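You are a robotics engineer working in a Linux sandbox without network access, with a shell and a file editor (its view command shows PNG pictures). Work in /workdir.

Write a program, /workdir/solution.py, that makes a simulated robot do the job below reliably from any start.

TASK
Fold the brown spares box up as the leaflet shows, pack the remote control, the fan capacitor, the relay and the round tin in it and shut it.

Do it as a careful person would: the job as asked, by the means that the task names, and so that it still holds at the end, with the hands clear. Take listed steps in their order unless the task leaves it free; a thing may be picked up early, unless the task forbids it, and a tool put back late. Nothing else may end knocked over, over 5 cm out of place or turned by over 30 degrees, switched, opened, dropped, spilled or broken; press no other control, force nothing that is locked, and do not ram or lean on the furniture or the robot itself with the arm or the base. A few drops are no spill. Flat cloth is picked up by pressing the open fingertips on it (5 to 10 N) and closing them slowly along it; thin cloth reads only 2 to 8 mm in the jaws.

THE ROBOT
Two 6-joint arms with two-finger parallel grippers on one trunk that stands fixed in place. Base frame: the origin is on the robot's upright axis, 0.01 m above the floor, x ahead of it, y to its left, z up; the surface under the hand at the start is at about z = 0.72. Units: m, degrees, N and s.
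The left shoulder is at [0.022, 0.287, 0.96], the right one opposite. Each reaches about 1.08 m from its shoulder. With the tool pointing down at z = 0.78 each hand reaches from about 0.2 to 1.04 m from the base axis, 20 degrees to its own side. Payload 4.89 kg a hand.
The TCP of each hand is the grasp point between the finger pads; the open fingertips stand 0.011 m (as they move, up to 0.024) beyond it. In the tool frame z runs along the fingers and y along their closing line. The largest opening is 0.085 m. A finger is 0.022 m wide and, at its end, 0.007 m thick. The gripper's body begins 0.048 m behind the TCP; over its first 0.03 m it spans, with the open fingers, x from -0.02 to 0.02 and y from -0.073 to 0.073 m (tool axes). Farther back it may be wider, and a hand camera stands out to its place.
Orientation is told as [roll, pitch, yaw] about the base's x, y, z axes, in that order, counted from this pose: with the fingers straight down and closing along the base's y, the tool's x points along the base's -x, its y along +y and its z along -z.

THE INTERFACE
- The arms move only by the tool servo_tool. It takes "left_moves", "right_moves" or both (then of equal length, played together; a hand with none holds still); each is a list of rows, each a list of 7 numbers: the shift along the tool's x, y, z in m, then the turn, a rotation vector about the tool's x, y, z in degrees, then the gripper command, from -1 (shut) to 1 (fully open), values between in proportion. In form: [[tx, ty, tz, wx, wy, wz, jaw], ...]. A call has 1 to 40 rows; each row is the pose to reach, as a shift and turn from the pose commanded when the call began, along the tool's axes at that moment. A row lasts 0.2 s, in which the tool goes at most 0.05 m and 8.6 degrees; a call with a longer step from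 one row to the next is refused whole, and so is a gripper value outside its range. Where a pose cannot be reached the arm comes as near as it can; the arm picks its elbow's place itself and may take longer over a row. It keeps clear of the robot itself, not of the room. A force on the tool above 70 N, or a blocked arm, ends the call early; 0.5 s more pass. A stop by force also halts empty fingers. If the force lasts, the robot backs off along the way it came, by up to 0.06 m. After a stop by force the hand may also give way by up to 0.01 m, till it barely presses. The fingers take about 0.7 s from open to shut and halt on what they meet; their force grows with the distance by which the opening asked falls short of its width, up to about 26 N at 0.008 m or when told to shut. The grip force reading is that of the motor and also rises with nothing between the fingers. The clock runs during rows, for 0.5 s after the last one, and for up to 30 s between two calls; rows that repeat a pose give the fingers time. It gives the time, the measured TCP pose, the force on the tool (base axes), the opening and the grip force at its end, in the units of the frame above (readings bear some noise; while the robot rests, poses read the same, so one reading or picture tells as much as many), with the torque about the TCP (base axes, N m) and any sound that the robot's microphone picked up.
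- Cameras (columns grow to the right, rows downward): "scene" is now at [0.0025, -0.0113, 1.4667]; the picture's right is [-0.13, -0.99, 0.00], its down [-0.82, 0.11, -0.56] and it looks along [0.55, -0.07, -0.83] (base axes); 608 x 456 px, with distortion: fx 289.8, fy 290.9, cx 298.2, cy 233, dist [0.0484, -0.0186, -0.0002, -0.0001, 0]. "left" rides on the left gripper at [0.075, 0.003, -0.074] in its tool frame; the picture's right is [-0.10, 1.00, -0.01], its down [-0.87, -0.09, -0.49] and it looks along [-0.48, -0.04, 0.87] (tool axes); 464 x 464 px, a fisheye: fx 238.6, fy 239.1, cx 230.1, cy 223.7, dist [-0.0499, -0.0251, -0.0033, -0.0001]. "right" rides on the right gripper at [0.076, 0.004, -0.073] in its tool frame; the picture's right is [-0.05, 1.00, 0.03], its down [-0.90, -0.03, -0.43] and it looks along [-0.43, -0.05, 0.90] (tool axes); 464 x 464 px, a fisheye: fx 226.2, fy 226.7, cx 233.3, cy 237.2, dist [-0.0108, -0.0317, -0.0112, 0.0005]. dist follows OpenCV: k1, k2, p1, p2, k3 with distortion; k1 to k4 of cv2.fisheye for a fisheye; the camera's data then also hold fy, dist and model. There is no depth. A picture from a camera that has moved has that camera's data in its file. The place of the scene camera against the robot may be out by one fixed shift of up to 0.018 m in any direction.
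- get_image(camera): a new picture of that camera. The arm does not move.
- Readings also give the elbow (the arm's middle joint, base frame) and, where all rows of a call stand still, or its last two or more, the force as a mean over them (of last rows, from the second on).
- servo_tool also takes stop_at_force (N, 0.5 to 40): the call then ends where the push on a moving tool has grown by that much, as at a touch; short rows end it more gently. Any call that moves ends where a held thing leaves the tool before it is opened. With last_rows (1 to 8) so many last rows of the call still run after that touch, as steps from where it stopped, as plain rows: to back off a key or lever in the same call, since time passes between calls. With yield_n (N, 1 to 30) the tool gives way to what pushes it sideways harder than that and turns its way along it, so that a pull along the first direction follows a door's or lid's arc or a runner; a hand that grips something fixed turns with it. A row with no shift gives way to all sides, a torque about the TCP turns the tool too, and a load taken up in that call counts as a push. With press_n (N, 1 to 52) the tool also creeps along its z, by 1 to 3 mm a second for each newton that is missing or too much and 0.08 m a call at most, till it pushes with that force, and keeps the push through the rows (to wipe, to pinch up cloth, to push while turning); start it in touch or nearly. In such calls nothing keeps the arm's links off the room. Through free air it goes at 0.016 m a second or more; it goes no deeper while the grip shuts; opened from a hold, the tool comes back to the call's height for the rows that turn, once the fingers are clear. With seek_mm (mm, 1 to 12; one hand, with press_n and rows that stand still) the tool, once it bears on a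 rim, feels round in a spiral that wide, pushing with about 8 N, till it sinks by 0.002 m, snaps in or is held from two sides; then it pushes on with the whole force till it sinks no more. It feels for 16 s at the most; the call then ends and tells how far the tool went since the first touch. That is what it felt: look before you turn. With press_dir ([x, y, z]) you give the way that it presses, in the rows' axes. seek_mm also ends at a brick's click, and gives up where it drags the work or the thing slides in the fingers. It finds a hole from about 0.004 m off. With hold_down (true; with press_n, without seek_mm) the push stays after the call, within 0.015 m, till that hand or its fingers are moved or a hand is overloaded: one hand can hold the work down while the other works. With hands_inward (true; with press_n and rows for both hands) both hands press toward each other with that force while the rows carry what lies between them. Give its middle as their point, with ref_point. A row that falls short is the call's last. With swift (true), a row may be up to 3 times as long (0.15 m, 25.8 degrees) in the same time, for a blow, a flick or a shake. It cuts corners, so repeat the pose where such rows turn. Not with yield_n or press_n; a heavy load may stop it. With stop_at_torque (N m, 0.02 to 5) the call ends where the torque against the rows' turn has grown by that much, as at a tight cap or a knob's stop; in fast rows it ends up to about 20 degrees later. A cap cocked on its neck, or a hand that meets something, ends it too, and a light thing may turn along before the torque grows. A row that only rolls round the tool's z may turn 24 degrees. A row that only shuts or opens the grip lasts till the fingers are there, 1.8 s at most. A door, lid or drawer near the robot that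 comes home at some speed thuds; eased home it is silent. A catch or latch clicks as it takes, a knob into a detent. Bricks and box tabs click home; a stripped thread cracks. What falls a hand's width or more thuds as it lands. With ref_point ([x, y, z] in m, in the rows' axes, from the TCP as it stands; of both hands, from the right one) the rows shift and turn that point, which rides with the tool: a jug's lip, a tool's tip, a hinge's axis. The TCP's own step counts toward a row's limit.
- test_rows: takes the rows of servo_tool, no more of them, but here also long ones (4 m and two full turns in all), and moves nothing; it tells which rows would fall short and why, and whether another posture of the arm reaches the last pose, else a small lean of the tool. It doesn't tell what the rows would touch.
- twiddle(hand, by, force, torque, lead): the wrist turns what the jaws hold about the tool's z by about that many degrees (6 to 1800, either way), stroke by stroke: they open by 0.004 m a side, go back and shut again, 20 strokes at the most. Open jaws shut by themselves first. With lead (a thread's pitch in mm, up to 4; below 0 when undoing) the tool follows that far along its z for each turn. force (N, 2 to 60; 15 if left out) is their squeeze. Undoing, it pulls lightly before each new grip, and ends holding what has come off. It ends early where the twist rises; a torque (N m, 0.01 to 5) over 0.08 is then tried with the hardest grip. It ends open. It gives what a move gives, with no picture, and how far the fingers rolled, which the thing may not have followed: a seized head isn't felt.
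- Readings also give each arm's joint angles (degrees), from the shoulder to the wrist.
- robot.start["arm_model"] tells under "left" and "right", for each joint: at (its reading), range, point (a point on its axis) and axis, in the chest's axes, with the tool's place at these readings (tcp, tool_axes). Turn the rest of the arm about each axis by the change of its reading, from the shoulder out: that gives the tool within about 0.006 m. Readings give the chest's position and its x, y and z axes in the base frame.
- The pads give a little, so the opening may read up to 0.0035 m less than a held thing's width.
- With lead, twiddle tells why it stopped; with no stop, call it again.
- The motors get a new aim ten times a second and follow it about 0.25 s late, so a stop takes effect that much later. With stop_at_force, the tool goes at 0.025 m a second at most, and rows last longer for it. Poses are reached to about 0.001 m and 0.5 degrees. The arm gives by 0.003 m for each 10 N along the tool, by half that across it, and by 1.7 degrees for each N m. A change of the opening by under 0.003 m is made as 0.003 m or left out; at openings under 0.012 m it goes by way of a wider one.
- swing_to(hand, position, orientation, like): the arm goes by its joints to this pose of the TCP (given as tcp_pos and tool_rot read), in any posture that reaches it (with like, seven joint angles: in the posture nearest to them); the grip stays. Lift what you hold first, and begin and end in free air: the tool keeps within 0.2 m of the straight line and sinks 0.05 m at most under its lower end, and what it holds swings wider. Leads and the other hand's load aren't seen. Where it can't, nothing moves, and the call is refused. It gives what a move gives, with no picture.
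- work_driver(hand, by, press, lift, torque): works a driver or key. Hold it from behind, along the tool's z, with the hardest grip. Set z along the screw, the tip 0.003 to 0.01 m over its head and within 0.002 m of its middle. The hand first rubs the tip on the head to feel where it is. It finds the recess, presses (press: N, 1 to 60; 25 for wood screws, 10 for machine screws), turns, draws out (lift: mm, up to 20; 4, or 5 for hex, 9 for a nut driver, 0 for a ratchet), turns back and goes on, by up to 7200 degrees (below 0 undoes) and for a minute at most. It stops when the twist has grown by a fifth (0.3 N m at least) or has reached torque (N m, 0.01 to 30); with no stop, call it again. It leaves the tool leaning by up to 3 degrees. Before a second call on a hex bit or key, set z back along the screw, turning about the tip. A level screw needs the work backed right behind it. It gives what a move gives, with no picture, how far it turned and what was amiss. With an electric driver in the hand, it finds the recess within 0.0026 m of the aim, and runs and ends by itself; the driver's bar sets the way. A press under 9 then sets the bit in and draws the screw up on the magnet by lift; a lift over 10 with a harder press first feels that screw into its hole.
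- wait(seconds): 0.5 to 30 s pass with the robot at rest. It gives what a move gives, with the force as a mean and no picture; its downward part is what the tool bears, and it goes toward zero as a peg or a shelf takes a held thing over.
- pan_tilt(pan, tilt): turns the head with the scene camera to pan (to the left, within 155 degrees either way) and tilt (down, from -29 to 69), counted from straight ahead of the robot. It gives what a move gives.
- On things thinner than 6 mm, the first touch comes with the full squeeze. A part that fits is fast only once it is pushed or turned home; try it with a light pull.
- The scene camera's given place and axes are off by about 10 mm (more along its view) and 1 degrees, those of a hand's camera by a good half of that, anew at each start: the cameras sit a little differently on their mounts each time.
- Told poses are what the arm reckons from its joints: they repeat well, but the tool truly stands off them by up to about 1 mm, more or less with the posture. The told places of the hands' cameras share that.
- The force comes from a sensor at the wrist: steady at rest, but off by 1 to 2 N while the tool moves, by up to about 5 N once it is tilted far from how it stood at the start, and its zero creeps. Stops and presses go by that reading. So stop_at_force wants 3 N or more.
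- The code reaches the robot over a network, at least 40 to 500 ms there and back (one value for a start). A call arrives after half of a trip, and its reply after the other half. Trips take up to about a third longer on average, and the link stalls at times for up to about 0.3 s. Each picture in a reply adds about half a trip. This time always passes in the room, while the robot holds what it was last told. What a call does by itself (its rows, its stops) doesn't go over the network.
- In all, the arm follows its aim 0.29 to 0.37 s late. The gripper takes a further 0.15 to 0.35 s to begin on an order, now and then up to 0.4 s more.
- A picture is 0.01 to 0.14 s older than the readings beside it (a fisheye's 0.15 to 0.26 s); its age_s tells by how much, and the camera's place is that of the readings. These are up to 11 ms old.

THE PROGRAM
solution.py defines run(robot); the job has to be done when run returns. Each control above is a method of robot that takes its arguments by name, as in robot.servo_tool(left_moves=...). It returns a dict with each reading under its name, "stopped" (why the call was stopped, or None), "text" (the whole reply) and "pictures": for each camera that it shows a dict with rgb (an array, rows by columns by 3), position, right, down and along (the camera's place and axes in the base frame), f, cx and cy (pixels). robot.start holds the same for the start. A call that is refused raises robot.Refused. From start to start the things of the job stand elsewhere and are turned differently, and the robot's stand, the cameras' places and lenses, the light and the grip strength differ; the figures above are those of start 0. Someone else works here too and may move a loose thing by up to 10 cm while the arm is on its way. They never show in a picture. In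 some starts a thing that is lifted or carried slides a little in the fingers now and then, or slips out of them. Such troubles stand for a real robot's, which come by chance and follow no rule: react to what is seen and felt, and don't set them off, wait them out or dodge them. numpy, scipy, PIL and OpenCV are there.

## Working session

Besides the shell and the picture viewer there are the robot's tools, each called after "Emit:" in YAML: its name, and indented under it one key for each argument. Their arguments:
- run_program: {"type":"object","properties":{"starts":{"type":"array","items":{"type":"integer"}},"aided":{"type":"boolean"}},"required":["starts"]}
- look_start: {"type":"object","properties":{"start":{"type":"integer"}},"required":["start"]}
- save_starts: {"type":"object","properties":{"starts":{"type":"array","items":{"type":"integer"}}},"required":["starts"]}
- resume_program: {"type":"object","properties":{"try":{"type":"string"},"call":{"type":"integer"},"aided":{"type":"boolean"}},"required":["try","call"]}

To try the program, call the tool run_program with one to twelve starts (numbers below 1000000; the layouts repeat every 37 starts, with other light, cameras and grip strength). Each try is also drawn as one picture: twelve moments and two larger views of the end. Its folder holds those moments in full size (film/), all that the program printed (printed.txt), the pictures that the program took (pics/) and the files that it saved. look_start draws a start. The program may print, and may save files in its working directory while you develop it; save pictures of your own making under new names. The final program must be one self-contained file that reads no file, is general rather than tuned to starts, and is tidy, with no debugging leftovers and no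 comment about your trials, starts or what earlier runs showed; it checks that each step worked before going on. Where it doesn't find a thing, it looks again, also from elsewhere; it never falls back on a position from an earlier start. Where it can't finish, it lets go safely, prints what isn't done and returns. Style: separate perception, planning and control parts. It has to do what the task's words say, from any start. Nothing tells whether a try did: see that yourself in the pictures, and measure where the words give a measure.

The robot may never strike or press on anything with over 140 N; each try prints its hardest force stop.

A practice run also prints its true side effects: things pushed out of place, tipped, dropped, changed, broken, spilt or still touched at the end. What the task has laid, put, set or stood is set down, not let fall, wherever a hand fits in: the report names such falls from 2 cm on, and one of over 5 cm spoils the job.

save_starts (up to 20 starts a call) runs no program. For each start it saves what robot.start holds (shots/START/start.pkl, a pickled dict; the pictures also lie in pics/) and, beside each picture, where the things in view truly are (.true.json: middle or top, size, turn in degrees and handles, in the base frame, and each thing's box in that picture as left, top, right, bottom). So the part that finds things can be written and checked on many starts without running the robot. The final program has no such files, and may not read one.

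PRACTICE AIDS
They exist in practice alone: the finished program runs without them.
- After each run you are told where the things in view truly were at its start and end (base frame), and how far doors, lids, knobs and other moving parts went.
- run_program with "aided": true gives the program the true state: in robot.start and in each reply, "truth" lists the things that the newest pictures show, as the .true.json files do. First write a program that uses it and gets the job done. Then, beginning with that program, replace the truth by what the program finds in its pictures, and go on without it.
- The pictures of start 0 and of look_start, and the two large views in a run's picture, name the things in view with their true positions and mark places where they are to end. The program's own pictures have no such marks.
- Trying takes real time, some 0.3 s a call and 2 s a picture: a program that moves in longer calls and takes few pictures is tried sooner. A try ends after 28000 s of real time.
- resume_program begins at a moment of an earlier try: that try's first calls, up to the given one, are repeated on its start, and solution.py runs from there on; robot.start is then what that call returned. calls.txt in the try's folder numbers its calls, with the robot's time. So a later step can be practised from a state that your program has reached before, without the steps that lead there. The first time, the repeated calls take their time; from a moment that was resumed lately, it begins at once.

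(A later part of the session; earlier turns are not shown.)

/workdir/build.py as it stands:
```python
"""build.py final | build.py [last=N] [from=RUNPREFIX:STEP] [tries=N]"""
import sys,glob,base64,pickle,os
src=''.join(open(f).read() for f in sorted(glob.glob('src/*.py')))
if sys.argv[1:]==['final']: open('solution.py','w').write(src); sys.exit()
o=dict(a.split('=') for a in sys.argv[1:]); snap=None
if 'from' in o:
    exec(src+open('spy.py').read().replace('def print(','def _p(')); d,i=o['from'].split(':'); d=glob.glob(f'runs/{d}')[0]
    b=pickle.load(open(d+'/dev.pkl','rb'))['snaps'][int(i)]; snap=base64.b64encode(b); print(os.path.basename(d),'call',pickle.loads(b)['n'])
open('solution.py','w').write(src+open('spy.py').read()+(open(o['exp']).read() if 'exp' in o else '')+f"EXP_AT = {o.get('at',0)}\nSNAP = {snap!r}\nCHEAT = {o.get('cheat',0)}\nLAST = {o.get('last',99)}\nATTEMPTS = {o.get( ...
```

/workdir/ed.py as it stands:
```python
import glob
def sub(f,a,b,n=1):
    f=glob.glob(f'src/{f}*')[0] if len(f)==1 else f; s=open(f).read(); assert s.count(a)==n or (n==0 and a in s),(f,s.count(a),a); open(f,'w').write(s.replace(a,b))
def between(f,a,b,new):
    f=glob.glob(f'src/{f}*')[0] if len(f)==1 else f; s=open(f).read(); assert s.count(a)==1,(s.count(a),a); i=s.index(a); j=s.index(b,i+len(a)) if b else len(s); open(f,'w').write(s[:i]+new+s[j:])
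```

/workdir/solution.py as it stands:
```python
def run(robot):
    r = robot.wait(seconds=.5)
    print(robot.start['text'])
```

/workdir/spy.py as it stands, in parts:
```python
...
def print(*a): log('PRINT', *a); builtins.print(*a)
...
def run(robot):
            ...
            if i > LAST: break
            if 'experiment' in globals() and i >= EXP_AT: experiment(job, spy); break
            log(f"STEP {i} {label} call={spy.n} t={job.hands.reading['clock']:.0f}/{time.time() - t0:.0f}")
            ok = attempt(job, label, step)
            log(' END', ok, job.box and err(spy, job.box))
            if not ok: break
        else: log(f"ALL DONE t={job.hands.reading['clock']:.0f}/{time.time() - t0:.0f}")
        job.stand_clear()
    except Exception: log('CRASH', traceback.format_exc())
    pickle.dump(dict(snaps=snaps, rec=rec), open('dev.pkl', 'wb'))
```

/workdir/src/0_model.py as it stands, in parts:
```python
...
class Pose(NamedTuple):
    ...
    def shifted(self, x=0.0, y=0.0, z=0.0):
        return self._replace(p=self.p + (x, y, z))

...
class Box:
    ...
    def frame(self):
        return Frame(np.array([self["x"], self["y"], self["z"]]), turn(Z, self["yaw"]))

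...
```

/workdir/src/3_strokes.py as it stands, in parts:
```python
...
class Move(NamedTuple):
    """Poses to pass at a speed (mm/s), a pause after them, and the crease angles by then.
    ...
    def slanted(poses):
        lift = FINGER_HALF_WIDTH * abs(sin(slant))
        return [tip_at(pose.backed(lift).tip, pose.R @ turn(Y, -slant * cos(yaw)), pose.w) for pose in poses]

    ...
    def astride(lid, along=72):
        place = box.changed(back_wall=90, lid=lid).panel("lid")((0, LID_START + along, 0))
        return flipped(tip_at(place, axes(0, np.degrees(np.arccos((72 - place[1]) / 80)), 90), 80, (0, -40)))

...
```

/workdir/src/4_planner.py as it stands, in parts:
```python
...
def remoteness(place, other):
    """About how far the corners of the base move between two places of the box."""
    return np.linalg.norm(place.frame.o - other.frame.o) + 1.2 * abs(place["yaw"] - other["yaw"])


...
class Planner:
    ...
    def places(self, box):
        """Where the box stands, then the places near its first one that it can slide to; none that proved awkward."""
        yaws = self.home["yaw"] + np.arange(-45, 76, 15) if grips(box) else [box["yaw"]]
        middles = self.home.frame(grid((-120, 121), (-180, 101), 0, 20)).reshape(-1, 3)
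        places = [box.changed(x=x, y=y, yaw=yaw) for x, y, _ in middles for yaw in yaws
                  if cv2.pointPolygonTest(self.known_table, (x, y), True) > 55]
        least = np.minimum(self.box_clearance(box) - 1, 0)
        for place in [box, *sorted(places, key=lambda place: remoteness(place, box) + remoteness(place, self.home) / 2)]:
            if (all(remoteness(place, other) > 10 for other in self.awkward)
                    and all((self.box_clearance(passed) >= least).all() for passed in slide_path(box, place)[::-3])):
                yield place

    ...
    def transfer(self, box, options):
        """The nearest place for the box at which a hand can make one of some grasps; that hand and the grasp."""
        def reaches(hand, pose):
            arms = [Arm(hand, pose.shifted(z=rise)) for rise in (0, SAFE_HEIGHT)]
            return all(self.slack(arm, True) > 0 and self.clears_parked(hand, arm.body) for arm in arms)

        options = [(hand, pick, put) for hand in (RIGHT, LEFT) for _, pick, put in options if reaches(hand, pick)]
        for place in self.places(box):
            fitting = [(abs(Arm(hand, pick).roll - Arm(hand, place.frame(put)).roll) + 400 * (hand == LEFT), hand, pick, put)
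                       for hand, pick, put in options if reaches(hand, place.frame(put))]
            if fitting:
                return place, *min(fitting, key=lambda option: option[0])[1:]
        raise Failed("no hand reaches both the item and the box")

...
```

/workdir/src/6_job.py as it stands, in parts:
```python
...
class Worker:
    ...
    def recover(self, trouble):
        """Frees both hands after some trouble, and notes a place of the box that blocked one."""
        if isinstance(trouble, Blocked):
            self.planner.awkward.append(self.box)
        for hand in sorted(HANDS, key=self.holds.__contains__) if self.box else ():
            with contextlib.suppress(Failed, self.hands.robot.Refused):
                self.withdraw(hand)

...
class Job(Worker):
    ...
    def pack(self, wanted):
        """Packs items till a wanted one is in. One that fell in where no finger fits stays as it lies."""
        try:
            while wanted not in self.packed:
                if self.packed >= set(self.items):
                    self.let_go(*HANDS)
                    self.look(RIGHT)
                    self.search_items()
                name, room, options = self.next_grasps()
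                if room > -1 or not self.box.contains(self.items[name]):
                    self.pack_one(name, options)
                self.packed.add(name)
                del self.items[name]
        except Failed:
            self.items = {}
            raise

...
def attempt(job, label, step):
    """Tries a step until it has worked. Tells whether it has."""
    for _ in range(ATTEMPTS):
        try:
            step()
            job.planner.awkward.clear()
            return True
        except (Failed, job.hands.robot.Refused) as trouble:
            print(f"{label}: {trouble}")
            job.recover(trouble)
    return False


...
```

```bash
cd /workdir && cp -r src src_073 && python3 - <<'E'
from ed import *
sub('6','''        except (Failed, job.hands.robot.Refused) as trouble:''','''        except Exception as trouble:''')
sub('6','''contextlib.suppress(Failed, self.hands.robot.Refused)''','''contextlib.suppress(Exception)''',2)
sub('6','''        except Failed:
            self.items = {}''','''        except Exception:
            self.items = {}''')
sub('4','''        for place in [box, *sorted(places, key=lambda place: remoteness(place, box) + remoteness(place, self.home) / 2)]:
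''','''        places.sort(key=lambda place: remoteness(place, box) + remoteness(place, self.home) / 2)
        for place in [box, *places]:
''')
sub('4','''            fitting = [(abs(Arm(hand, pick).roll - Arm(hand, place.frame(put)).roll) + 400 * (hand == LEFT), hand, pick, put)
                       for hand, pick, put in options if reaches(hand, place.frame(put))]
''','''            fitting = [(abs(Arm(hand, pick).roll - Arm(hand, place.frame(put)).roll) + 400 * (hand == LEFT),
                        hand, pick, put) for hand, pick, put in options if reaches(hand, place.frame(put))]
''')
E
cat src/*.py | awk 'length>120{print FILENAME": "NR": "length": "$0}'; cat src/3_strokes.py
```

```text
-: 953: 122:         yield [Move(slanted([at(45, 0, 45).shifted(y=-30)])), *(Move(slanted(path), 100, folds=ROLLED) for path in paths)]
-: 1056: 130:                Move(rise, 75, folds={"back_wall": 90, "lid": 15}), Move(over + [astride(65), astride(69)], 40, folds={"lid": 69}),


# ======================================================================================
# Planning: strokes, as lists of moves of one hand in the box frame
# ======================================================================================

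SKIM_HEIGHT = 0.7
WALL_MIDDLE, WALL_FRONT, WALL_TOP = -68.2, -73.0, 56.4
UPPER_EDGE = (FINGER_HALF_WIDTH, 0)
ALONG_LID = axes(0, 90, 90)


class Move(NamedTuple):
    """Poses to pass at a speed (mm/s), a pause after them, and the crease angles by then.

    A move that gauges ends pressed on flat card; the height felt there corrects the moves after it.
    """
    poses: list
    speed: float = 60.0
    dwell: float = 0.0
    folds: dict = {}
    gauges: bool = False


def lowest(pose):
    """The height of the lowest corner of the fingertips."""
    pads = placed(hand_balls(round(pose.w))[0], pose)
    return (pads[:, 2] - pads[:, 3]).min()


def standing(x, y, z, R, opening=0):
    """The hand with its fingertips over a place and their lowest corner at a height."""
    pose = tip_at((x, y, 0), R, opening)
    return pose.shifted(z=z - lowest(pose))


def gauging(x, y, R):
    """Feel the card's height, so that the fingertips can then skim the table without dragging on it."""
    above = standing(x, y, CARD + 7, R)
    return [Move([above]), Move([standing(x, y, CARD - 3.5, R)], 25, 0.5, gauges=True), Move([above])]


def touching(box, name, spot, R):
    """The shut hand on a panel's outer face, with its fingertips over a spot of the panel."""
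    panel = box.panel(name)
    pads = placed(hand_balls(0)[0], tip_at((*spot, 0), panel.R.T @ R))
    over = (pads[:, :2] @ EDGE_LINES[name][:, :2].T + EDGE_LINES[name][:, 2]).max(1) < pads[:, 3]
    return tip_at(panel((*spot, -pads[over, 2:].sum(1).max())), R)


def base_hold(y, R):
    return [Move([standing(0, y, CARD + 4, R)])]


def wall_grip(R, x=0.0, y=WALL_MIDDLE):
    pose = standing(x, y, CARD + 4, R, 9)
    return [Move([pose.jaws(30)]), Move([pose.jaws(0)])]


LOW_HOLDS = {hand: [base_hold(-45 * sign, axes(sign * (roll - toward), lean, -sign * toward))
                    for lean in (50, 40) for toward in (90, 110, 70, 55) for roll in (0, 25, 50, -50)]
             for hand, sign in SIGN.items()}
BACK_HOLDS = [base_hold(45, axes(yaw, lean, toward))
              for lean in (25, 35, 12) for toward in (150, 120, 90, 60) for yaw in (-30, -90, 30)]
WALL_GRIPS = [wall_grip(axes(yaw, lean, 180)) for lean in (0, 15, -15, 30) for yaw in (180, 0)]
SIDE_GRIPS = {f"{side}_side": [wall_grip(axes(yaw, lean, 90), sign * HALF_WIDTH, 0)
                               for lean in (0, 25, -25) for yaw in (90, -90)] for side, sign in SIGN.items()}


def grips(box):
    """The ways to take the box by a wall that stands."""
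    sides = [grip for name, options in SIDE_GRIPS.items() if box[name] > 75 for grip in options]
    return WALL_GRIPS + sides if box["locked"] else sides


def side_strokes(box, side, hand):
    """Lift a side by friction on its edge, a little further each time, then push it far over so that it stays up."""
    name, sign = f"{side}_side", SIGN[side]
    ears = dict.fromkeys((f"{side}_front_ear", f"{side}_back_ear"), -12)

    def at(radius, height):
        pose = tip_at((sign * (HALF_WIDTH + radius), y, 0), R, spot=(sign * FINGER_HALF_WIDTH, 0))
        return pose.shifted(z=height - lowest(pose))

    def lift(start, end, height):
        edge = WALL * cos(start)
        arc = [at(radius * cos(a), height + radius * (sin(a) - sin(start)))
               for a in steps(start, end, 3.8) for radius in [WALL - np.interp(a, (0, 8, 26, 40), (6, 10, 10, 7))]]
        return [Move([at(edge + 7, 12), at(edge + 6, 4)], 40),
                Move([at(edge + 3, height), at(edge - 6, height)], 10, folds={name: start}),
                Move(arc, folds={name: end})]

    def push(angles):
        return [touching(box.changed(**{name: a}), name, (sign * 138, y), R) for a in angles]

    for along, y, across in itertools.product((0, 8), SIGN[hand] * np.array([-10, -30, 10]), (0, 4, 8)):
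        R = turn(X, SIGN[hand] * along) @ axes(0, sign * across, 180)
        if box[name] > 50:
            moves = [Move(push(steps(box[name] - 25, 70, 10)) or push([65]))]
        elif box[name] > 6:
            moves = lift(box[name], 60, 2.5)
        else:
            moves = gauging(sign * 125, y, R) + [move for end in (20, 26, 60) for move in lift(0, end, SKIM_HEIGHT)]
        yield moves + [Move(push(steps(70, 150, 10)), 50, 10, {name: 150}),
                       Move(push(steps(150, 70, 10)), folds={name: 85, **ears})]


def ear_strokes(box, name):
    """Push an ear far round its upright crease, so that it stays square."""
    front = "front" in name
    spot = (SIGN[name.split("_")[0]] * (110 if front else 126), -108 if front else 110)
    if front:
        styles = [axes(-90 + roll, lean, -90) for lean in (25, 35, 45) for roll in (0, 15, 30)]
    else:
        styles = [axes(yaw, lean, toward) for lean in (15, 30) for toward in (100, 130, 70) for yaw in (-90, 90)]

    def push(angles):
        return [touching(box.changed(**{name: a}), name, spot, R) for a in angles]

    start, end = box[name] - 18, 148 if front else 155
    for R in styles:
        yield [Move(push([start])), Move(push(steps(start, end, 10)), 50, 4, {name: end}),
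               Move(push(steps(end, 65, 10)), folds={name: 90})]


def tipping_strokes(box):
    """Take the box by a front ear and tip it forward, so that the table bends the front panels up."""
    crease = np.array([0, -HALF_DEPTH, CARD / 2])
    for lean, side, flip in itertools.product((0, 15, 30), (RIGHT, LEFT), (0, 180)):
        sign, ear = SIGN[side], box.panel(f"{side}_front_ear")
        R = turn(Z, -sign * (90 + lean)) @ ALONG_LID @ turn(Z, flip)
        pose = ear(tip_at((sign * (HALF_WIDTH + 12), -SIDE_END - 30, CARD / 2), R))
        arc = [Frame.about(crease, X, angle)(pose) for angle in range(0, 46, 3)]
        yield [Move([pose.jaws(30)]), Move([pose]), Move(arc, dwell=1), Move(arc[::-1], folds={"front_wall": 20}),
               Move([pose.jaws(30)])]


def front_wall_strokes():
    """Get the fingers under the front panels and push the wall upright."""
    def at(radius, angle):
        place = (x, -HALF_DEPTH - radius * cos(angle), radius * sin(angle) - CARD / 2)
        return tip_at(place, axes(yaw, 45, -90), spot=UPPER_EDGE)

    for yaw, x in itertools.product((-90, -80), (0, -20)):
        yield [Move([at(135, 10), at(100, 13)]), Move([at(96, 22), at(88, 30)], 25),
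               Move([at(86, a) for a in steps(30, 65, 5)], folds={"front_wall": 65}),
               Move([at(65, 70), at(45, 75), at(41.5, 88), at(41.5, 90.7)], 30, 4, {"front_wall": 90}),
               Move([at(70, 30), at(110, 22)], 40, folds={"front_wall": 50})]


def roll_strokes(yaw):
    """One finger stands the front wall up, the other rolls its top over and the inner wall down."""
    def at(wall, rolled, lean, slack=0):
        inner = Box(front_wall=wall, wall_top=min(rolled, 90), inner_wall=max(0, rolled - 90)).panel("inner_wall")
        across, outward = np.array([0, cos(lean), sin(lean)]), -inner.R[:, 2]
        finger = inner((0, -INNER_START - 35, 0)) + outward * max(0, -FINGER_THICKNESS * outward @ across)
        opening = min(wall - 15, 58) if rolled < 80 else (finger[1] - WALL_FRONT) / across[1] + slack
        return tip_at(finger - across * opening / 2, axes(yaw, lean, -90), opening)

    def slanted(poses):
        lift = FINGER_HALF_WIDTH * abs(sin(slant))
        return [tip_at(pose.backed(lift).tip, pose.R @ turn(Y, -slant * cos(yaw)), pose.w) for pose in poses]

    paths = [[at(a, 0, 60 - a / 3) for a in range(45, 91, 5)]]
    paths += [[at(90, a + more, 30, 4) for more in (10, 20, 30)] for a in (0, 30, 60)]
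    paths += [[at(90, a + more, np.interp(a + more, (110, 170), (30, 0))) for more in (5, 10, 15)]
              for a in range(90, 150, 15)]
    for slant in (0, 12, -12, 24):
        yield [Move(slanted([at(45, 0, 45).shifted(y=-30)])), *(Move(slanted(path), 100, folds=ROLLED) for path in paths)]


ROLLED = dict.fromkeys(("left_side", "right_side", "left_front_ear", "right_front_ear", "front_wall", "wall_top",
                        "inner_wall"), 89.6)


def tab_stroke(yaw, lean):
    """Squeeze the rolled wall at its foot; then loosen and squeeze it, so that its tabs find their slots."""
    def at(height, opening):
        return tip_at((0, WALL_FRONT + max(opening, 9.7) / 2, height), axes(yaw, lean, 180), opening)

    return [Move([at(23, 26), at(12, 28)], 25, folds=ROLLED), Move([at(12, w) for w in (24, 20, 15, 10, 0)], 10),
            *(Move([at(12, 9).jaws(opening)]) for opening in (14, 0, 14))]


def top_holds(yaw):
    """Fingertips across the top of the rolled wall, by choice on the side away from the other hand's camera."""
    return [[Move([standing(sign * x, -65.5, WALL_TOP + 7, axes(90 - sign * aside + roll, lean, 90 - sign * aside))],
                  folds=ROLLED)]
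            for sign in (cos(yaw), -cos(yaw)) for aside in (90, 70, 50, 30, 10) for lean in (35, 25) for x in (65, 78)
            for roll in (90, -90, 0)]


def back_wall_strokes(box):
    """Get under the flap of the tipped box, and swing it with lid and back wall up past upright."""
    def at(angle):
        return touching(box.changed(back_wall=angle), "flap", spot, R)

    for (toward, spot), roll in itertools.product(((165, (-66, 276)), (135, (-64, 288)), (100, (-50, 290))),
                                                  (35, 90, -35, -90)):
        R = axes(toward + roll, 52, toward)
        under = at(0).shifted(z=12.5 - at(0).tip[2])
        yield [Move([under.shifted(45 * cos(toward), 45 * sin(toward))]), Move([under], 50, folds={"back_wall": 15}),
               Move([at(a) for a in steps(10, 98, 4)], 75, 5, {"back_wall": 98}),
               Move([at(a) for a in steps(98, 36, 5)], 100, folds={"back_wall": 42}),
               Move([at(36).shifted(50 * cos(toward), 50 * sin(toward))], folds={"back_wall": 42})]


def pinch_stroke(box, name, spot, R, end, dwell):
    """Take a panel by its faces, turn it about its crease and bring it back to where it will rest."""
    def at(angle, back, opening):
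        return box.changed(**{name: angle}).panel(name)(tip_at((*spot, CARD / 2), R, opening).backed(back))

    start, rest = box[name], 0.56 * end
    return [Move([at(start, 55, 30)]), Move([at(start, 0, 30), at(start, 0, 12)]), Move([at(start, 0, 12).jaws(0)]),
            Move([at(a, 0, 0) for a in steps(start, end, 6)], dwell=dwell, folds={name: end}),
            Move([at(a, 0, 0) for a in steps(end, rest, 7)], folds={name: rest}),
            Move([at(rest, 0, 0).jaws(25)]), Move([at(rest, 55, 25)])]


def wing_strokes(box, side):
    spot = (SIGN[side] * 123, LID_START + 93)
    return [pinch_stroke(box, f"{side}_wing", spot, turn(Z, -SIGN[side] * aside) @ ALONG_LID @ turn(Z, flip), 110, 0.5)
            for aside in (0, 20, 40) for flip in (0, 180)]


def wing_squeezes(box, side):
    """With one finger behind the lid, plough a half folded wing nearly flat, so that it stays square."""
    name, sign = f"{side}_wing", SIGN[side]

    def at(inward, above, below, back=0):
        R = turn(Z, -sign * np.interp(inward, (-25, 35), (5, 34))) @ ALONG_LID
        opening = above + CARD / 2 + below
        place = (sign * (WING_START - inward), LID_START + 96 + back, opening / 2 - below)
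        pose = tip_at(place, R, opening, (sign * FINGER_HALF_WIDTH, 0))
        return box.panel("lid")(pose._replace(R=R @ turn(Z, flip)))

    for flip in (0, 180):
        plough = [at(-20, 23, 6), at(-9, 29, 6), at(0, 32, 6), at(12, 31, 4)]
        yield [Move([at(-38, 21, 6, 40), at(-38, 21, 6)]), Move(plough, 25, folds={name: 112}),
               Move([at(22, 27, 2), at(29, 20, 0)], 25, folds={name: 146}),
               Move([at(34, 11, 0)], 25, 6, {name: 162}),
               Move([at(30, 40, 3), at(-20, 42, 4), at(-20, 42, 4, 40)], 50, folds={name: 92})]


def flap_strokes(box):
    return [pinch_stroke(box, "flap", (x, LID_END + 28), turn(Z, aside) @ ALONG_LID @ turn(Z, flip), 112, 3)
            for aside, x in ((45, -10), (30, -10), (60, -10), (-30, 10), (-45, 10)) for flip in (0, 180)]


def lid_strokes(box):
    """Push the lid up and over; then one finger backs the back wall while the other presses it down."""
    def behind(wall, lid, along, lean, clear=0):
        opening = np.interp(wall, (55, 90), (20, 80))
        place = box.changed(back_wall=wall, lid=lid).panel("lid")((0, LID_START + along, -clear))
        edge = opening / 2 + (FINGER_THICKNESS if lean < 180 - wall - lid else 0)
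        return flipped(tip_at(place, axes(0, lean, 90), opening, (0, -edge)))

    def astride(lid, along=72):
        place = box.changed(back_wall=90, lid=lid).panel("lid")((0, LID_START + along, 0))
        return flipped(tip_at(place, axes(0, np.degrees(np.arccos((72 - place[1]) / 80)), 90), 80, (0, -40)))

    def flipped(pose):
        return pose._replace(R=pose.R @ turn(Z, flip))

    start = box["back_wall"]
    for lean, flip in itertools.product((78, 60), (0, 180)):
        rise = [behind(start + (90 - start) * f, 14.4 * f, 115 - 34 * f, lean + (70 - lean) * f)
                for f in np.linspace(0, 1, 13)]
        over = [behind(90, a, np.interp(a, (15, 40), (81, 72)), np.interp(a, (15, 65), (70, 32)))
                for a in range(20, 61, 5)]
        yield [Move([behind(start, 0, 115, lean, 20).shifted(y=45), behind(start, 0, 115, lean, 20)]),
               Move(rise, 75, folds={"back_wall": 90, "lid": 15}), Move(over + [astride(65), astride(69)], 40, folds={"lid": 69}),
               Move([astride(a) for a in (71, 74, 77, 80)], 10, folds={"lid": 80}),
               Move([astride(a, 70) for a in (84, 87)], 15, folds={"lid": 87, "flap": 90}),
               Move([astride(a, 70) for a in range(88, 93)], 5, 0.5, {"lid": 92}),
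               Move([astride(92, 70).shifted(y=12, z=40)], 50)]


def tuck_strokes(box):
    """Stand before the box while its lid is pushed over, then push the flap in behind the front wall."""
    def at(place):
        return tip_at(place, axes(-90, 45, -90), 70, UPPER_EDGE)

    def on_flap(lid, flap, along):
        return at(box.changed(back_wall=90, lid=lid, flap=flap).panel("flap")((0, LID_END + along, 0)))

    before, stop = at((0, WALL_FRONT - 32, 45)), at((0, WALL_FRONT - 0.5, 45))
    tuck = [on_flap(69, 119, 21), on_flap(71, 116, 20), on_flap(73, 112, 19), on_flap(75, 108, 17)]
    return [[Move([before, stop], 25), Move([before, before.shifted(z=65), on_flap(67, 35, 24)]),
             Move([on_flap(67, a, 22) for a in range(50, 121, 10)], 25), Move(tuck, 10),
             Move([tuck[-1].shifted(y=-35), before], 50)]]


def grasps(name, items, box):
    """Ways to take an item from above: the room that the fingers have, the pose there and the pose in the box."""
    kind, item = ITEMS[name], items[name]
    turns, offsets = range(0, 180, 15 if kind.round else 90), (0, 13, -13) if item.size[1] > MAX_OPENING else (0,)
    x, y, slot_yaw = kind.slot
    for (play, height), yaw, offset, flip in itertools.product(((12, 9), (7, 9), (6, 13)), turns, offsets, (0, 180)):
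        across_pins = yaw > 0 and not kind.round
        width = item.size[1] + 2 * kind.pins if across_pins else item.size[0]
        if width + play < MAX_OPENING:
            pick = item.frame(tip_at((0, offset, height - item.size[2] / 2), axes(yaw - 90 + flip), width))
            balls = placed(np.vstack(hand_balls(round(width + play))), pick)
            room = min(1 if across_pins else play / 2, box.clearance(balls),
                       *(item_clearance(other, items[other], balls) for other in items if other != name))
            for way in (1, -1):
                put = tip_at((x - way * offset, y, CARD + height), axes(slot_yaw + 90 - 90 * way + flip), width)
                yield room, pick.jaws(width + play), put


def item_clearance(name, item, balls):
    if ITEMS[name].round:
        return item._replace(size=item.size * Z).clearance(balls) - item.size[0] / 2
    return item.grown(Y * ITEMS[name].pins).clearance(balls)


def looking(eye, target):
    """The poses, rolled all round, in which a hand's camera sees a target from an eye."""
    for yaw in range(0, 360, 30):
        R = turn(swing(axes(yaw) @ CLEAR_SIGHT, unit(target - eye)), 1) @ axes(yaw)
        yield Pose(eye - R @ CAMERA_PLACE, R, MAX_OPENING)
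```

```bash
cd /workdir && python3 - <<'E'
from ed import *
sub('3','''        yield [Move(slanted([at(45, 0, 45).shifted(y=-30)])), *(Move(slanted(path), 100, folds=ROLLED) for path in paths)]
''','''        yield [Move(slanted([at(45, 0, 45).shifted(y=-30)])),
               *(Move(slanted(path), 100, folds=ROLLED) for path in paths)]
''')
sub('3','''               Move(rise, 75, folds={"back_wall": 90, "lid": 15}), Move(over + [astride(65), astride(69)], 40, folds={"lid": 69}),
''','''               Move(rise, 75, folds={"back_wall": 90, "lid": 15}),
               Move(over + [astride(65), astride(69)], 40, folds={"lid": 69}),
''')
E
cat src/*.py | awk 'length>120{print NR": "length": "$0}'; python3 build.py && python3 -c "import ast;ast.parse(open('solution.py').read())" && python3 - <<'E'
import re,glob
s=''.join(open(f).read() for f in sorted(glob.glob('/workdir/src/*.py')))
names=set(re.findall(r'\b([A-Z][A-Z_]+)\b',s))|set(re.findall(r'def (\w+)',s))
for n in sorted(names):
    if len(re.findall(r'\b'+n+r'\b',s))<2: print('unused',n)
E
for s in 12 166 28 29 30 36 7 11 22; do echo -n "$s: "; ls -d /workdir/runs/*_start$s 2>/dev/null | xargs -n1 basename | tr '\n' ' '; echo; done
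```

```text
unused CHAIN_APPROX_SIMPLE
unused INTER_LINEAR
unused MORPH_OPEN
unused RETR_EXTERNAL
unused TM_CCORR
unused __call__
unused __getitem__
unused run
12: 067_start12 068_start12 071_start12 073_start12 
166: 071_start166 072_start166 
28: 
29: 
30: 
36: 
7: 051_start7 054_start7 056_start7 060_start7 061_start7 
11: 060_start11 
22: 060_start22 basename: missing operand
Try 'basename --help' for more information.
basename: missing operand
Try 'basename --help' for more information.
basename: missing operand
Try 'basename --help' for more information.
basename: missing operand
Try 'basename --help' for more information.
```

Emit:
run_program:
  starts: [12,166,28,29,30,36,7,11,22,128]
  aided: true

```text
start 12: the program ran to its end; ended at 1309 s after 623 calls; force stops 0; side effects: none; picture: runs/074_start12/film.png
truly, at the start (base frame, m): brown spares box middle [0.796, 0.081, 0.725], turned -22.0 degrees; remote control middle [0.456, -0.124, 0.736], turned -32.0 degrees; brown spares box inside top [0.797, 0.082, 0.726], turned -22.0 degrees; fan capacitor middle [0.517, -0.21, 0.737], turned 73.0 degrees; relay middle [0.53, -0.12, 0.738], turned 41.0 degrees; round tin middle [0.553, -0.061, 0.736], turned -111.0 degrees; brown spares box left side middle [0.682, 0.127, 0.725], turned to 0.0 degrees (shut 90.0, open 0.0); brown spares box left back ear middle [0.719, 0.217, 0.725], turned to 0.0 degrees (shut 90.0, open 0.0); brown spares box left front ear middle [0.646, 0.036, 0.725], turned to -0.0 degrees (shut 90.0, open 0.0); blue picking tray middle [0.513, -0.129, 0.729], turned 160.0 degrees; brown spares box left lid wing middle [0.765, 0.303, 0.725], turned to 0.0 degrees (shut 90.0, open 0.0); brown spares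 box back wall middle [0.833, 0.172, 0.725], turned to -0.0 degrees (shut 90.0, open 0.0); brown spares box inner wall middle [0.737, -0.065, 0.725], turned to 0.0 degrees (shut 90.0, open 0.0); brown spares box front wall middle [0.759, -0.01, 0.725], turned to -0.0 degrees (shut 90.0, open 0.0); brown spares box lid middle [0.868, 0.258, 0.725], turned to 0.0 degrees (shut 90.0, open 0.0); brown spares box wall top middle [0.748, -0.038, 0.725], turned to -0.0 degrees (shut 90.0, open 0.0)
truly, at the end (base frame, m): brown spares box middle [0.806, 0.098, 0.725], turned -7.0 degrees; remote control middle [0.807, 0.134, 0.735], turned -97.0 degrees; brown spares box inside top [0.806, 0.1, 0.726], turned -7.0 degrees; fan capacitor middle [0.807, 0.081, 0.736], turned -7.0 degrees; relay middle [0.742, 0.081, 0.737], turned 84.0 degrees; round tin middle [0.862, 0.068, 0.735], turned -119.0 degrees; blue picking tray middle [0.512, -0.129, 0.729], turned 160.0 degrees; brown spares box back wall middle [0.814, 0.171, 0.752], turned to 87.6 degrees (shut 90.0, open 0.0); brown spares box right back ear middle [0.881, 0.159, 0.752], turned to 89.5 degrees (shut 90.0, open 0.0); brown spares box left back ear middle [0.747, 0.174, 0.752], turned to 89.5 degrees (shut 90.0, open 0.0); brown spares box wall top middle [0.798, 0.03, 0.778], turned to 84.1 degrees (shut 90.0, open 0.0); brown spares box lid middle [0.807, 0.105, 0.778], turned to 92.5 degrees (shut 90.0, open 0.0); brown spares box front wall middle [0.798, 0.027, 0.752], turned to 89.5 degrees (shut 90.0, open 0.0); brown spares box inner wall middle [0.798, 0.034, 0.753], turned to 95.1 degrees (shut 90.0, open 0.0); brown spares box lid flap middle [0.799, 0.039, 0.755], turned to 87.2 degrees (shut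 90.0, open 0.0); brown spares box right lid wing middle [0.896, 0.092, 0.758], turned to 96.3 degrees (shut 90.0, open 0.0)
truly, parts that move: brown spares box left side turns from 90 (shut) to 0 (open) degrees: 0 at the start, 0 to 145 on the way, 89.3 at the end; brown spares box left back ear turns from 90 (shut) to 0 (open) degrees: 0 at the start, -24.6 to 158.2 on the way, 89.5 at the end; brown spares box left front ear turns from 90 (shut) to 0 (open) degrees: -0 at the start, -24.6 to 146.1 on the way, 89.6 at the end; brown spares box left lid wing turns from 90 (shut) to 0 (open) degrees: 0 at the start, -0.2 to 161.7 on the way, 95.1 at the end; brown spares box back wall turns from 90 (shut) to 0 (open) degrees: -0 at the start, -1.5 to 90.5 on the way, 87.6 at the end; brown spares box inner wall turns from 90 (shut) to 0 (open) degrees: 0 at the start, 0 to 122.2 on the way, 95.1 at the end; brown spares box front wall turns from 90 (shut) to 0 (open) degrees: -0 at the start, -0 to 93.1 on the way, 89.5 at the end; brown spares box lid turns from 90 (shut) to 0 (open) degrees: 0 at the start, -0.9 to 92.5 on the way, 92.5 at the end
pack the remote control: the remote control isn't where it was

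start 166: the program ran to its end; ended at 1564 s after 646 calls; force stops 0; side effects: none; picture: runs/074_start166/film.png
truly, at the start (base frame, m): brown spares box middle [0.371, 0.468, 0.733], turned -19.0 degrees; remote control middle [0.437, 0.073, 0.744], turned 128.0 degrees; brown spares box inside top [0.372, 0.47, 0.735], turned -19.0 degrees; fan capacitor middle [0.436, 0.168, 0.746], turned -117.0 degrees; relay middle [0.38, 0.129, 0.747], turned 130.0 degrees; round tin middle [0.329, 0.095, 0.745], turned -54.0 degrees; brown spares box right side middle [0.488, 0.428, 0.733], turned to 0.0 degrees (shut 90.0, open 0.0); brown spares box back wall middle [0.403, 0.561, 0.733], turned to -0.0 degrees (shut 90.0, open 0.0); brown spares box right back ear middle [0.519, 0.52, 0.733], turned to 0.0 degrees (shut 90.0, open 0.0); brown spares box front wall middle [0.339, 0.375, 0.733], turned to -0.0 degrees (shut 90.0, open 0.0); brown spares box right front ear middle [0.456, 0.336, 0.733], turned to -0.0 degrees (shut 90.0, open 0.0); brown spares box lid middle [0.434, 0.649, 0.733], turned to 0.0 degrees (shut 90.0, open 0.0); brown spares box wall top middle [0.329, 0.347, 0.733], turned to -0.0 degrees (shut 90.0, open 0.0); brown spares box right lid wing middle [0.541, 0.615, 0.733], turned to 0.0 degrees (shut 90.0, open 0.0); blue picking tray middle [0.418, 0.115, 0.738], turned -41.0 degrees; brown spares box left side middle [0.255, 0.508, 0.733], turned to 0.0 degrees (shut 90.0, open 0.0)
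truly, at the end (base frame, m): brown spares box middle [0.418, 0.471, 0.733], turned 26.0 degrees; remote control middle [0.4, 0.501, 0.743], turned -65.0 degrees; brown spares box inside top [0.417, 0.473, 0.735], turned 26.0 degrees; fan capacitor middle [0.435, 0.446, 0.744], turned -154.0 degrees; relay middle [0.373, 0.423, 0.745], turned 116.0 degrees; round tin middle [0.484, 0.477, 0.744], turned 1.0 degrees; blue shirt middle [0.576, 1.044, 0.779], its own corners (two of the hem, then the upper outer ends) [[0.59, 0.951, 0.739], [0.557, 1.054, 0.737], [0.71, 0.971, 0.748], [0.521, 0.972, 0.737]], the middle of its top edge [0.602, 1.156, 0.741], 12% lying open; washing basket middle [0.598, 1.054, 0.777], turned 3.0 degrees; brown spares box right back ear middle [0.449, 0.562, 0.76], turned to 89.4 degrees (shut 90.0, open 0.0); brown spares box back wall middle [0.386, 0.537, 0.76], turned to 87.6 degrees (shut 90.0, open 0.0); brown spares box right lid wing middle [0.498, 0.514, 0.767], turned to 93.1 degrees (shut 90.0, open 0.0); brown spares box right side middle [0.505, 0.513, 0.76], turned to 89.2 degrees (shut 90.0, open 0.0); brown spares box lid middle [0.415, 0.478, 0.787], turned to 91.7 degrees (shut 90.0, open 0.0); brown spares box left back ear middle [0.327, 0.504, 0.76], turned to 89.4 degrees (shut 90.0, open 0.0); blue picking tray middle [0.418, 0.116, 0.738], turned -41.0 degrees
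truly, parts that move: brown spares box right side turns from 90 (shut) to 0 (open) degrees: 0 at the start, 0 to 145.8 on the way, 89.2 at the end; brown spares box back wall turns from 90 (shut) to 0 (open) degrees: -0 at the start, -1.4 to 90.5 on the way, 87.6 at the end; brown spares box right back ear turns from 90 (shut) to 0 (open) degrees: 0 at the start, -26.6 to 155.8 on the way, 89.4 at the end; brown spares box front wall turns from 90 (shut) to 0 (open) degrees: -0 at the start, -0 to 91.4 on the way, 89.5 at the end; brown spares box right front ear turns from 90 (shut) to 0 (open) degrees: -0 at the start, -26.6 to 145.8 on the way, 89.6 at the end; brown spares box lid turns from 90 (shut) to 0 (open) degrees: 0 at the start, -0.9 to 91.7 on the way, 91.7 at the end; brown spares box wall top turns from 90 (shut) to 0 (open) degrees: -0 at the start, -0.4 to 96.7 on the way, 88.1 at the end; brown spares box right lid wing turns from 90 (shut) to 0 (open) degrees: 0 at the start, 0 to 159.1 on the way, 93.1 at the end
fold in the left front ear: a pose was out of reach
fold in the left front ear: a pose was out of reach

start 28: the program ran to its end; ended at 1248 s after 549 calls; force stops 0; side effects: none; picture: runs/074_start28/film.png
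truly, at the start (base frame, m): brown spares box middle [0.765, 0.179, 0.735], turned -45.0 degrees; remote control middle [0.527, -0.057, 0.745], turned -115.0 degrees; brown spares box inside top [0.766, 0.18, 0.736], turned -45.0 degrees; fan capacitor middle [0.432, -0.073, 0.747], turned 81.0 degrees; relay middle [0.494, -0.15, 0.748], turned 18.0 degrees; round tin middle [0.574, -0.174, 0.746], turned 91.0 degrees; brown spares box left front ear middle [0.609, 0.196, 0.735], turned to -0.0 degrees (shut 90.0, open 0.0); brown spares box left side middle [0.677, 0.265, 0.735], turned to 0.0 degrees (shut 90.0, open 0.0); brown spares box left back ear middle [0.745, 0.335, 0.735], turned to 0.0 degrees (shut 90.0, open 0.0); blue picking tray middle [0.522, -0.104, 0.739], turned 54.0 degrees; brown spares box front wall middle [0.696, 0.109, 0.735], turned to -0.0 degrees (shut 90.0, open 0.0); brown spares box wall top middle [0.675, 0.088, 0.735], turned to -0.0 degrees (shut 90.0, open 0.0); brown spares box inner wall middle [0.654, 0.067, 0.735], turned to 0.0 degrees (shut 90.0, open 0.0); brown spares box back wall middle [0.834, 0.249, 0.735], turned to -0.0 degrees (shut 90.0, open 0.0); brown spares box left lid wing middle [0.821, 0.396, 0.735], turned to 0.0 degrees (shut 90.0, open 0.0); box leaflet middle [0.946, -0.134, 0.866], turned -145.0 degrees
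truly, at the end (base frame, m): brown spares box middle [0.764, 0.178, 0.735], turned -14.0 degrees; remote control middle [0.776, 0.212, 0.745], turned -103.0 degrees; brown spares box inside top [0.764, 0.179, 0.736], turned -14.0 degrees; fan capacitor middle [0.761, 0.152, 0.746], turned 166.0 degrees; relay middle [0.698, 0.171, 0.748], turned 76.0 degrees; round tin middle [0.821, 0.141, 0.745], turned 93.0 degrees; blue picking tray middle [0.522, -0.104, 0.739], turned 54.0 degrees; brown spares box right back ear middle [0.846, 0.228, 0.761], turned to 89.5 degrees (shut 90.0, open 0.0); brown spares box back wall middle [0.782, 0.248, 0.761], turned to 87.6 degrees (shut 90.0, open 0.0); brown spares box left back ear middle [0.715, 0.261, 0.761], turned to 89.5 degrees (shut 90.0, open 0.0); brown spares box wall top middle [0.747, 0.111, 0.788], turned to 84.6 degrees (shut 90.0, open 0.0); brown spares box left side middle [0.67, 0.201, 0.761], turned to 89.3 degrees (shut 90.0, open 0.0); brown spares box left lid wing middle [0.676, 0.204, 0.767], turned to 91.5 degrees (shut 90.0, open 0.0); brown spares box lid middle [0.766, 0.185, 0.787], turned to 92.6 degrees (shut 90.0, open 0.0); brown spares box front wall middle [0.746, 0.108, 0.761], turned to 89.5 degrees (shut 90.0, open 0.0); brown spares box inner wall middle [0.748, 0.115, 0.762], turned to 94.6 degrees (shut 90.0, open 0.0)
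truly, parts that move: brown spares box left front ear turns from 90 (shut) to 0 (open) degrees: -0 at the start, -24.5 to 144.6 on the way, 89.6 at the end; brown spares box left side turns from 90 (shut) to 0 (open) degrees: 0 at the start, 0 to 145 on the way, 89.3 at the end; brown spares box left back ear turns from 90 (shut) to 0 (open) degrees: 0 at the start, -24.5 to 157.4 on the way, 89.5 at the end; brown spares box front wall turns from 90 (shut) to 0 (open) degrees: -0 at the start, -0 to 92.9 on the way, 89.5 at the end; brown spares box wall top turns from 90 (shut) to 0 (open) degrees: -0 at the start, -0 to 90.4 on the way, 84.6 at the end; brown spares box inner wall turns from 90 (shut) to 0 (open) degrees: 0 at the start, 0 to 121.1 on the way, 94.6 at the end; brown spares box back wall turns from 90 (shut) to 0 (open) degrees: -0 at the start, -1.6 to 90.5 on the way, 87.6 at the end; brown spares box left lid wing turns from 90 (shut) to 0 (open) degrees: 0 at the start, -0.2 to 156.4 on the way, 91.5 at the end
pack the round tin: the round tin isn't where it was

start 29: the program ran to its end; ended at 1145 s after 497 calls; force stops 0; side effects: none; picture: runs/074_start29/film.png
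truly, at the start (base frame, m): brown spares box middle [0.753, -0.035, 0.738], turned -46.0 degrees; remote control middle [0.513, -0.252, 0.75], turned 132.0 degrees; brown spares box inside top [0.755, -0.034, 0.739], turned -46.0 degrees; fan capacitor middle [0.542, -0.326, 0.751], turned 147.0 degrees; relay middle [0.579, -0.27, 0.751], turned -83.0 degrees; round tin middle [0.635, -0.222, 0.749], turned 172.0 degrees; brown spares box left side middle [0.668, 0.053, 0.738], turned to 0.0 degrees (shut 90.0, open 0.0); brown spares box left front ear middle [0.598, -0.015, 0.738], turned to -0.0 degrees (shut 90.0, open 0.0); brown spares box left back ear middle [0.738, 0.121, 0.738], turned to 0.0 degrees (shut 90.0, open 0.0); blue picking tray middle [0.557, -0.272, 0.742], turned 143.0 degrees; brown spares box front wall middle [0.683, -0.104, 0.738], turned to -0.0 degrees (shut 90.0, open 0.0); brown spares box back wall middle [0.824, 0.033, 0.738], turned to -0.0 degrees (shut 90.0, open 0.0); brown spares box left lid wing middle [0.815, 0.18, 0.738], turned to 0.0 degrees (shut 90.0, open 0.0); brown spares box wall top middle [0.661, -0.125, 0.738], turned to -0.0 degrees (shut 90.0, open 0.0); brown spares box inner wall middle [0.64, -0.145, 0.738], turned to -0.0 degrees (shut 90.0, open 0.0); brown spares box lid middle [0.891, 0.098, 0.738], turned to 0.0 degrees (shut 90.0, open 0.0)
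truly, at the end (base frame, m): brown spares box middle [0.708, -0.05, 0.738], turned -1.0 degrees; remote control middle [0.706, -0.013, 0.749], turned 89.0 degrees; brown spares box inside top [0.708, -0.049, 0.739], turned -1.0 degrees; fan capacitor middle [0.712, -0.079, 0.75], turned 180.0 degrees; relay middle [0.651, -0.072, 0.75], turned -90.0 degrees; round tin middle [0.772, -0.075, 0.748], turned -172.0 degrees; blue picking tray middle [0.556, -0.273, 0.742], turned 143.0 degrees; brown spares box left lid wing middle [0.616, -0.045, 0.771], turned to 89.6 degrees (shut 90.0, open 0.0); brown spares box left side middle [0.611, -0.049, 0.765], turned to 89.3 degrees (shut 90.0, open 0.0); brown spares box wall top middle [0.707, -0.119, 0.791], turned to 83.0 degrees (shut 90.0, open 0.0); brown spares box front wall middle [0.707, -0.122, 0.765], turned to 89.5 degrees (shut 90.0, open 0.0); brown spares box lid flap middle [0.707, -0.111, 0.769], turned to 87.3 degrees (shut 90.0, open 0.0); brown spares box inner wall middle [0.707, -0.115, 0.766], turned to 96.2 degrees (shut 90.0, open 0.0); brown spares box right back ear middle [0.776, 0.017, 0.765], turned to 89.5 degrees (shut 90.0, open 0.0); brown spares box lid middle [0.708, -0.043, 0.791], turned to 92.4 degrees (shut 90.0, open 0.0); brown spares box left back ear middle [0.641, 0.019, 0.765], turned to 89.5 degrees (shut 90.0, open 0.0)
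truly, parts that move: brown spares box left side turns from 90 (shut) to 0 (open) degrees: 0 at the start, 0 to 145.2 on the way, 89.3 at the end; brown spares box left front ear turns from 90 (shut) to 0 (open) degrees: -0 at the start, -25 to 146.6 on the way, 89.6 at the end; brown spares box left back ear turns from 90 (shut) to 0 (open) degrees: 0 at the start, -25 to 157.2 on the way, 89.5 at the end; brown spares box front wall turns from 90 (shut) to 0 (open) degrees: -0 at the start, -0 to 91.3 on the way, 89.5 at the end; brown spares box back wall turns from 90 (shut) to 0 (open) degrees: -0 at the start, -1.5 to 90.5 on the way, 87.6 at the end; brown spares box left lid wing turns from 90 (shut) to 0 (open) degrees: 0 at the start, 0 to 152.2 on the way, 89.6 at the end; brown spares box wall top turns from 90 (shut) to 0 (open) degrees: -0 at the start, -0 to 89.9 on the way, 83 at the end; brown spares box inner wall turns from 90 (shut) to 0 (open) degrees: -0 at the start, -0 to 121.4 on the way, 96.2 at the end

start 30: the program ran to its end; ended at 1038 s after 507 calls; force stops 0; side effects: none; picture: runs/074_start30/film.png
truly, at the start (base frame, m): brown spares box middle [0.758, 0.235, 0.732], turned -35.0 degrees; remote control middle [0.493, -0.119, 0.743], turned 49.0 degrees; brown spares box inside top [0.759, 0.237, 0.733], turned -35.0 degrees; fan capacitor middle [0.575, -0.097, 0.744], turned -4.0 degrees; relay middle [0.539, -0.038, 0.745], turned -168.0 degrees; round tin middle [0.483, -0.03, 0.744], turned -19.0 degrees; brown spares box left side middle [0.657, 0.306, 0.732], turned to -0.0 degrees (shut 90.0, open 0.0); brown spares box left front ear middle [0.601, 0.227, 0.732], turned to -0.0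 degrees (shut 90.0, open 0.0); brown spares box left back ear middle [0.714, 0.386, 0.732], turned to 0.0 degrees (shut 90.0, open 0.0); blue picking tray middle [0.511, -0.078, 0.736], turned -130.0 degrees; brown spares box front wall middle [0.701, 0.155, 0.732], turned to -0.0 degrees (shut 90.0, open 0.0); brown spares box wall top middle [0.684, 0.131, 0.732], turned to -0.0 degrees (shut 90.0, open 0.0); brown spares box inner wall middle [0.667, 0.107, 0.732], turned to 0.0 degrees (shut 90.0, open 0.0); brown spares box back wall middle [0.814, 0.315, 0.732], turned to -0.0 degrees (shut 90.0, open 0.0); brown spares box left lid wing middle [0.779, 0.459, 0.732], turned to 0.0 degrees (shut 90.0, open 0.0); brown spares box lid middle [0.868, 0.391, 0.732], turned to 0.0 degrees (shut 90.0, open 0.0)
truly, at the end (base frame, m): brown spares box middle [0.739, 0.243, 0.732], turned 10.0 degrees; remote control middle [0.734, 0.279, 0.742], turned 101.0 degrees; brown spares box inside top [0.739, 0.245, 0.733], turned 10.0 degrees; fan capacitor middle [0.746, 0.225, 0.743], turned 11.0 degrees; relay middle [0.689, 0.209, 0.744], turned -79.0 degrees; round tin middle [0.803, 0.233, 0.743], turned 5.0 degrees; blue picking tray middle [0.511, -0.078, 0.736], turned -130.0 degrees; brown spares box right back ear middle [0.793, 0.323, 0.758], turned to 89.5 degrees (shut 90.0, open 0.0); brown spares box left side middle [0.644, 0.226, 0.758], turned to 89.5 degrees (shut 90.0, open 0.0); brown spares box left lid wing middle [0.648, 0.231, 0.763], turned to 88.4 degrees (shut 90.0, open 0.0); brown spares box wall top middle [0.752, 0.176, 0.785], turned to 84.6 degrees (shut 90.0, open 0.0); brown spares box back wall middle [0.726, 0.315, 0.758], turned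 to 87.7 degrees (shut 90.0, open 0.0); brown spares box right lid wing middle [0.828, 0.264, 0.763], turned to 93.2 degrees (shut 90.0, open 0.0); brown spares box right side middle [0.835, 0.261, 0.758], turned to 89.5 degrees (shut 90.0, open 0.0); brown spares box front wall middle [0.752, 0.173, 0.758], turned to 89.5 degrees (shut 90.0, open 0.0); brown spares box inner wall middle [0.751, 0.18, 0.759], turned to 94.6 degrees (shut 90.0, open 0.0)
truly, parts that move: brown spares box left side turns from 90 (shut) to 0 (open) degrees: -0 at the start, -0 to 143.8 on the way, 89.5 at the end; brown spares box left front ear turns from 90 (shut) to 0 (open) degrees: -0 at the start, -21.3 to 146.3 on the way, 89.6 at the end; brown spares box left back ear turns from 90 (shut) to 0 (open) degrees: 0 at the start, -21.2 to 156.5 on the way, 89.6 at the end; brown spares box front wall turns from 90 (shut) to 0 (open) degrees: -0 at the start, -0 to 93.1 on the way, 89.5 at the end; brown spares box wall top turns from 90 (shut) to 0 (open) degrees: -0 at the start, -0.4 to 90.5 on the way, 84.6 at the end; brown spares box inner wall turns from 90 (shut) to 0 (open) degrees: 0 at the start, 0 to 121.7 on the way, 94.6 at the end; brown spares box back wall turns from 90 (shut) to 0 (open) degrees: -0 at the start, -1.6 to 90.5 on the way, 87.7 at the end; brown spares box left lid wing turns from 90 (shut) to 0 (open) degrees: 0 at the start, 0 to 150.2 on the way, 88.4 at the end

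start 36: the program ran to its end; ended at 1167 s after 503 calls; force stops 0; side effects: none; picture: runs/074_start36/film.png
truly, at the start (base frame, m): brown spares box middle [0.785, 0.169, 0.722], turned -9.0 degrees; remote control middle [0.616, -0.055, 0.733], turned -173.0 degrees; brown spares box inside top [0.785, 0.171, 0.723], turned -9.0 degrees; fan capacitor middle [0.609, -0.167, 0.734], turned -74.0 degrees; relay middle [0.55, -0.091, 0.735], turned -91.0 degrees; round tin middle [0.502, -0.035, 0.734], turned -149.0 degrees; brown spares box left side middle [0.663, 0.188, 0.722], turned to 0.0 degrees (shut 90.0, open 0.0); brown spares box left back ear middle [0.678, 0.285, 0.722], turned to 0.0 degrees (shut 90.0, open 0.0); brown spares box left front ear middle [0.648, 0.092, 0.722], turned to -0.0 degrees (shut 90.0, open 0.0); blue picking tray middle [0.595, -0.077, 0.726], turned 37.0 degrees; brown spares box back wall middle [0.8, 0.267, 0.722], turned to -0.0 degrees (shut 90.0, open 0.0); brown spares box left lid wing middle [0.704, 0.379, 0.722], turned to 0.0 degrees (shut 90.0, open 0.0); brown spares box front wall middle [0.769, 0.072, 0.722], turned to -0.0 degrees (shut 90.0, open 0.0); brown spares box lid middle [0.814, 0.358, 0.722], turned to -0.0 degrees (shut 90.0, open 0.0); brown spares box wall top middle [0.765, 0.043, 0.722], turned to -0.0 degrees (shut 90.0, open 0.0); brown spares box inner wall middle [0.76, 0.014, 0.722], turned to -0.0 degrees (shut 90.0, open 0.0)
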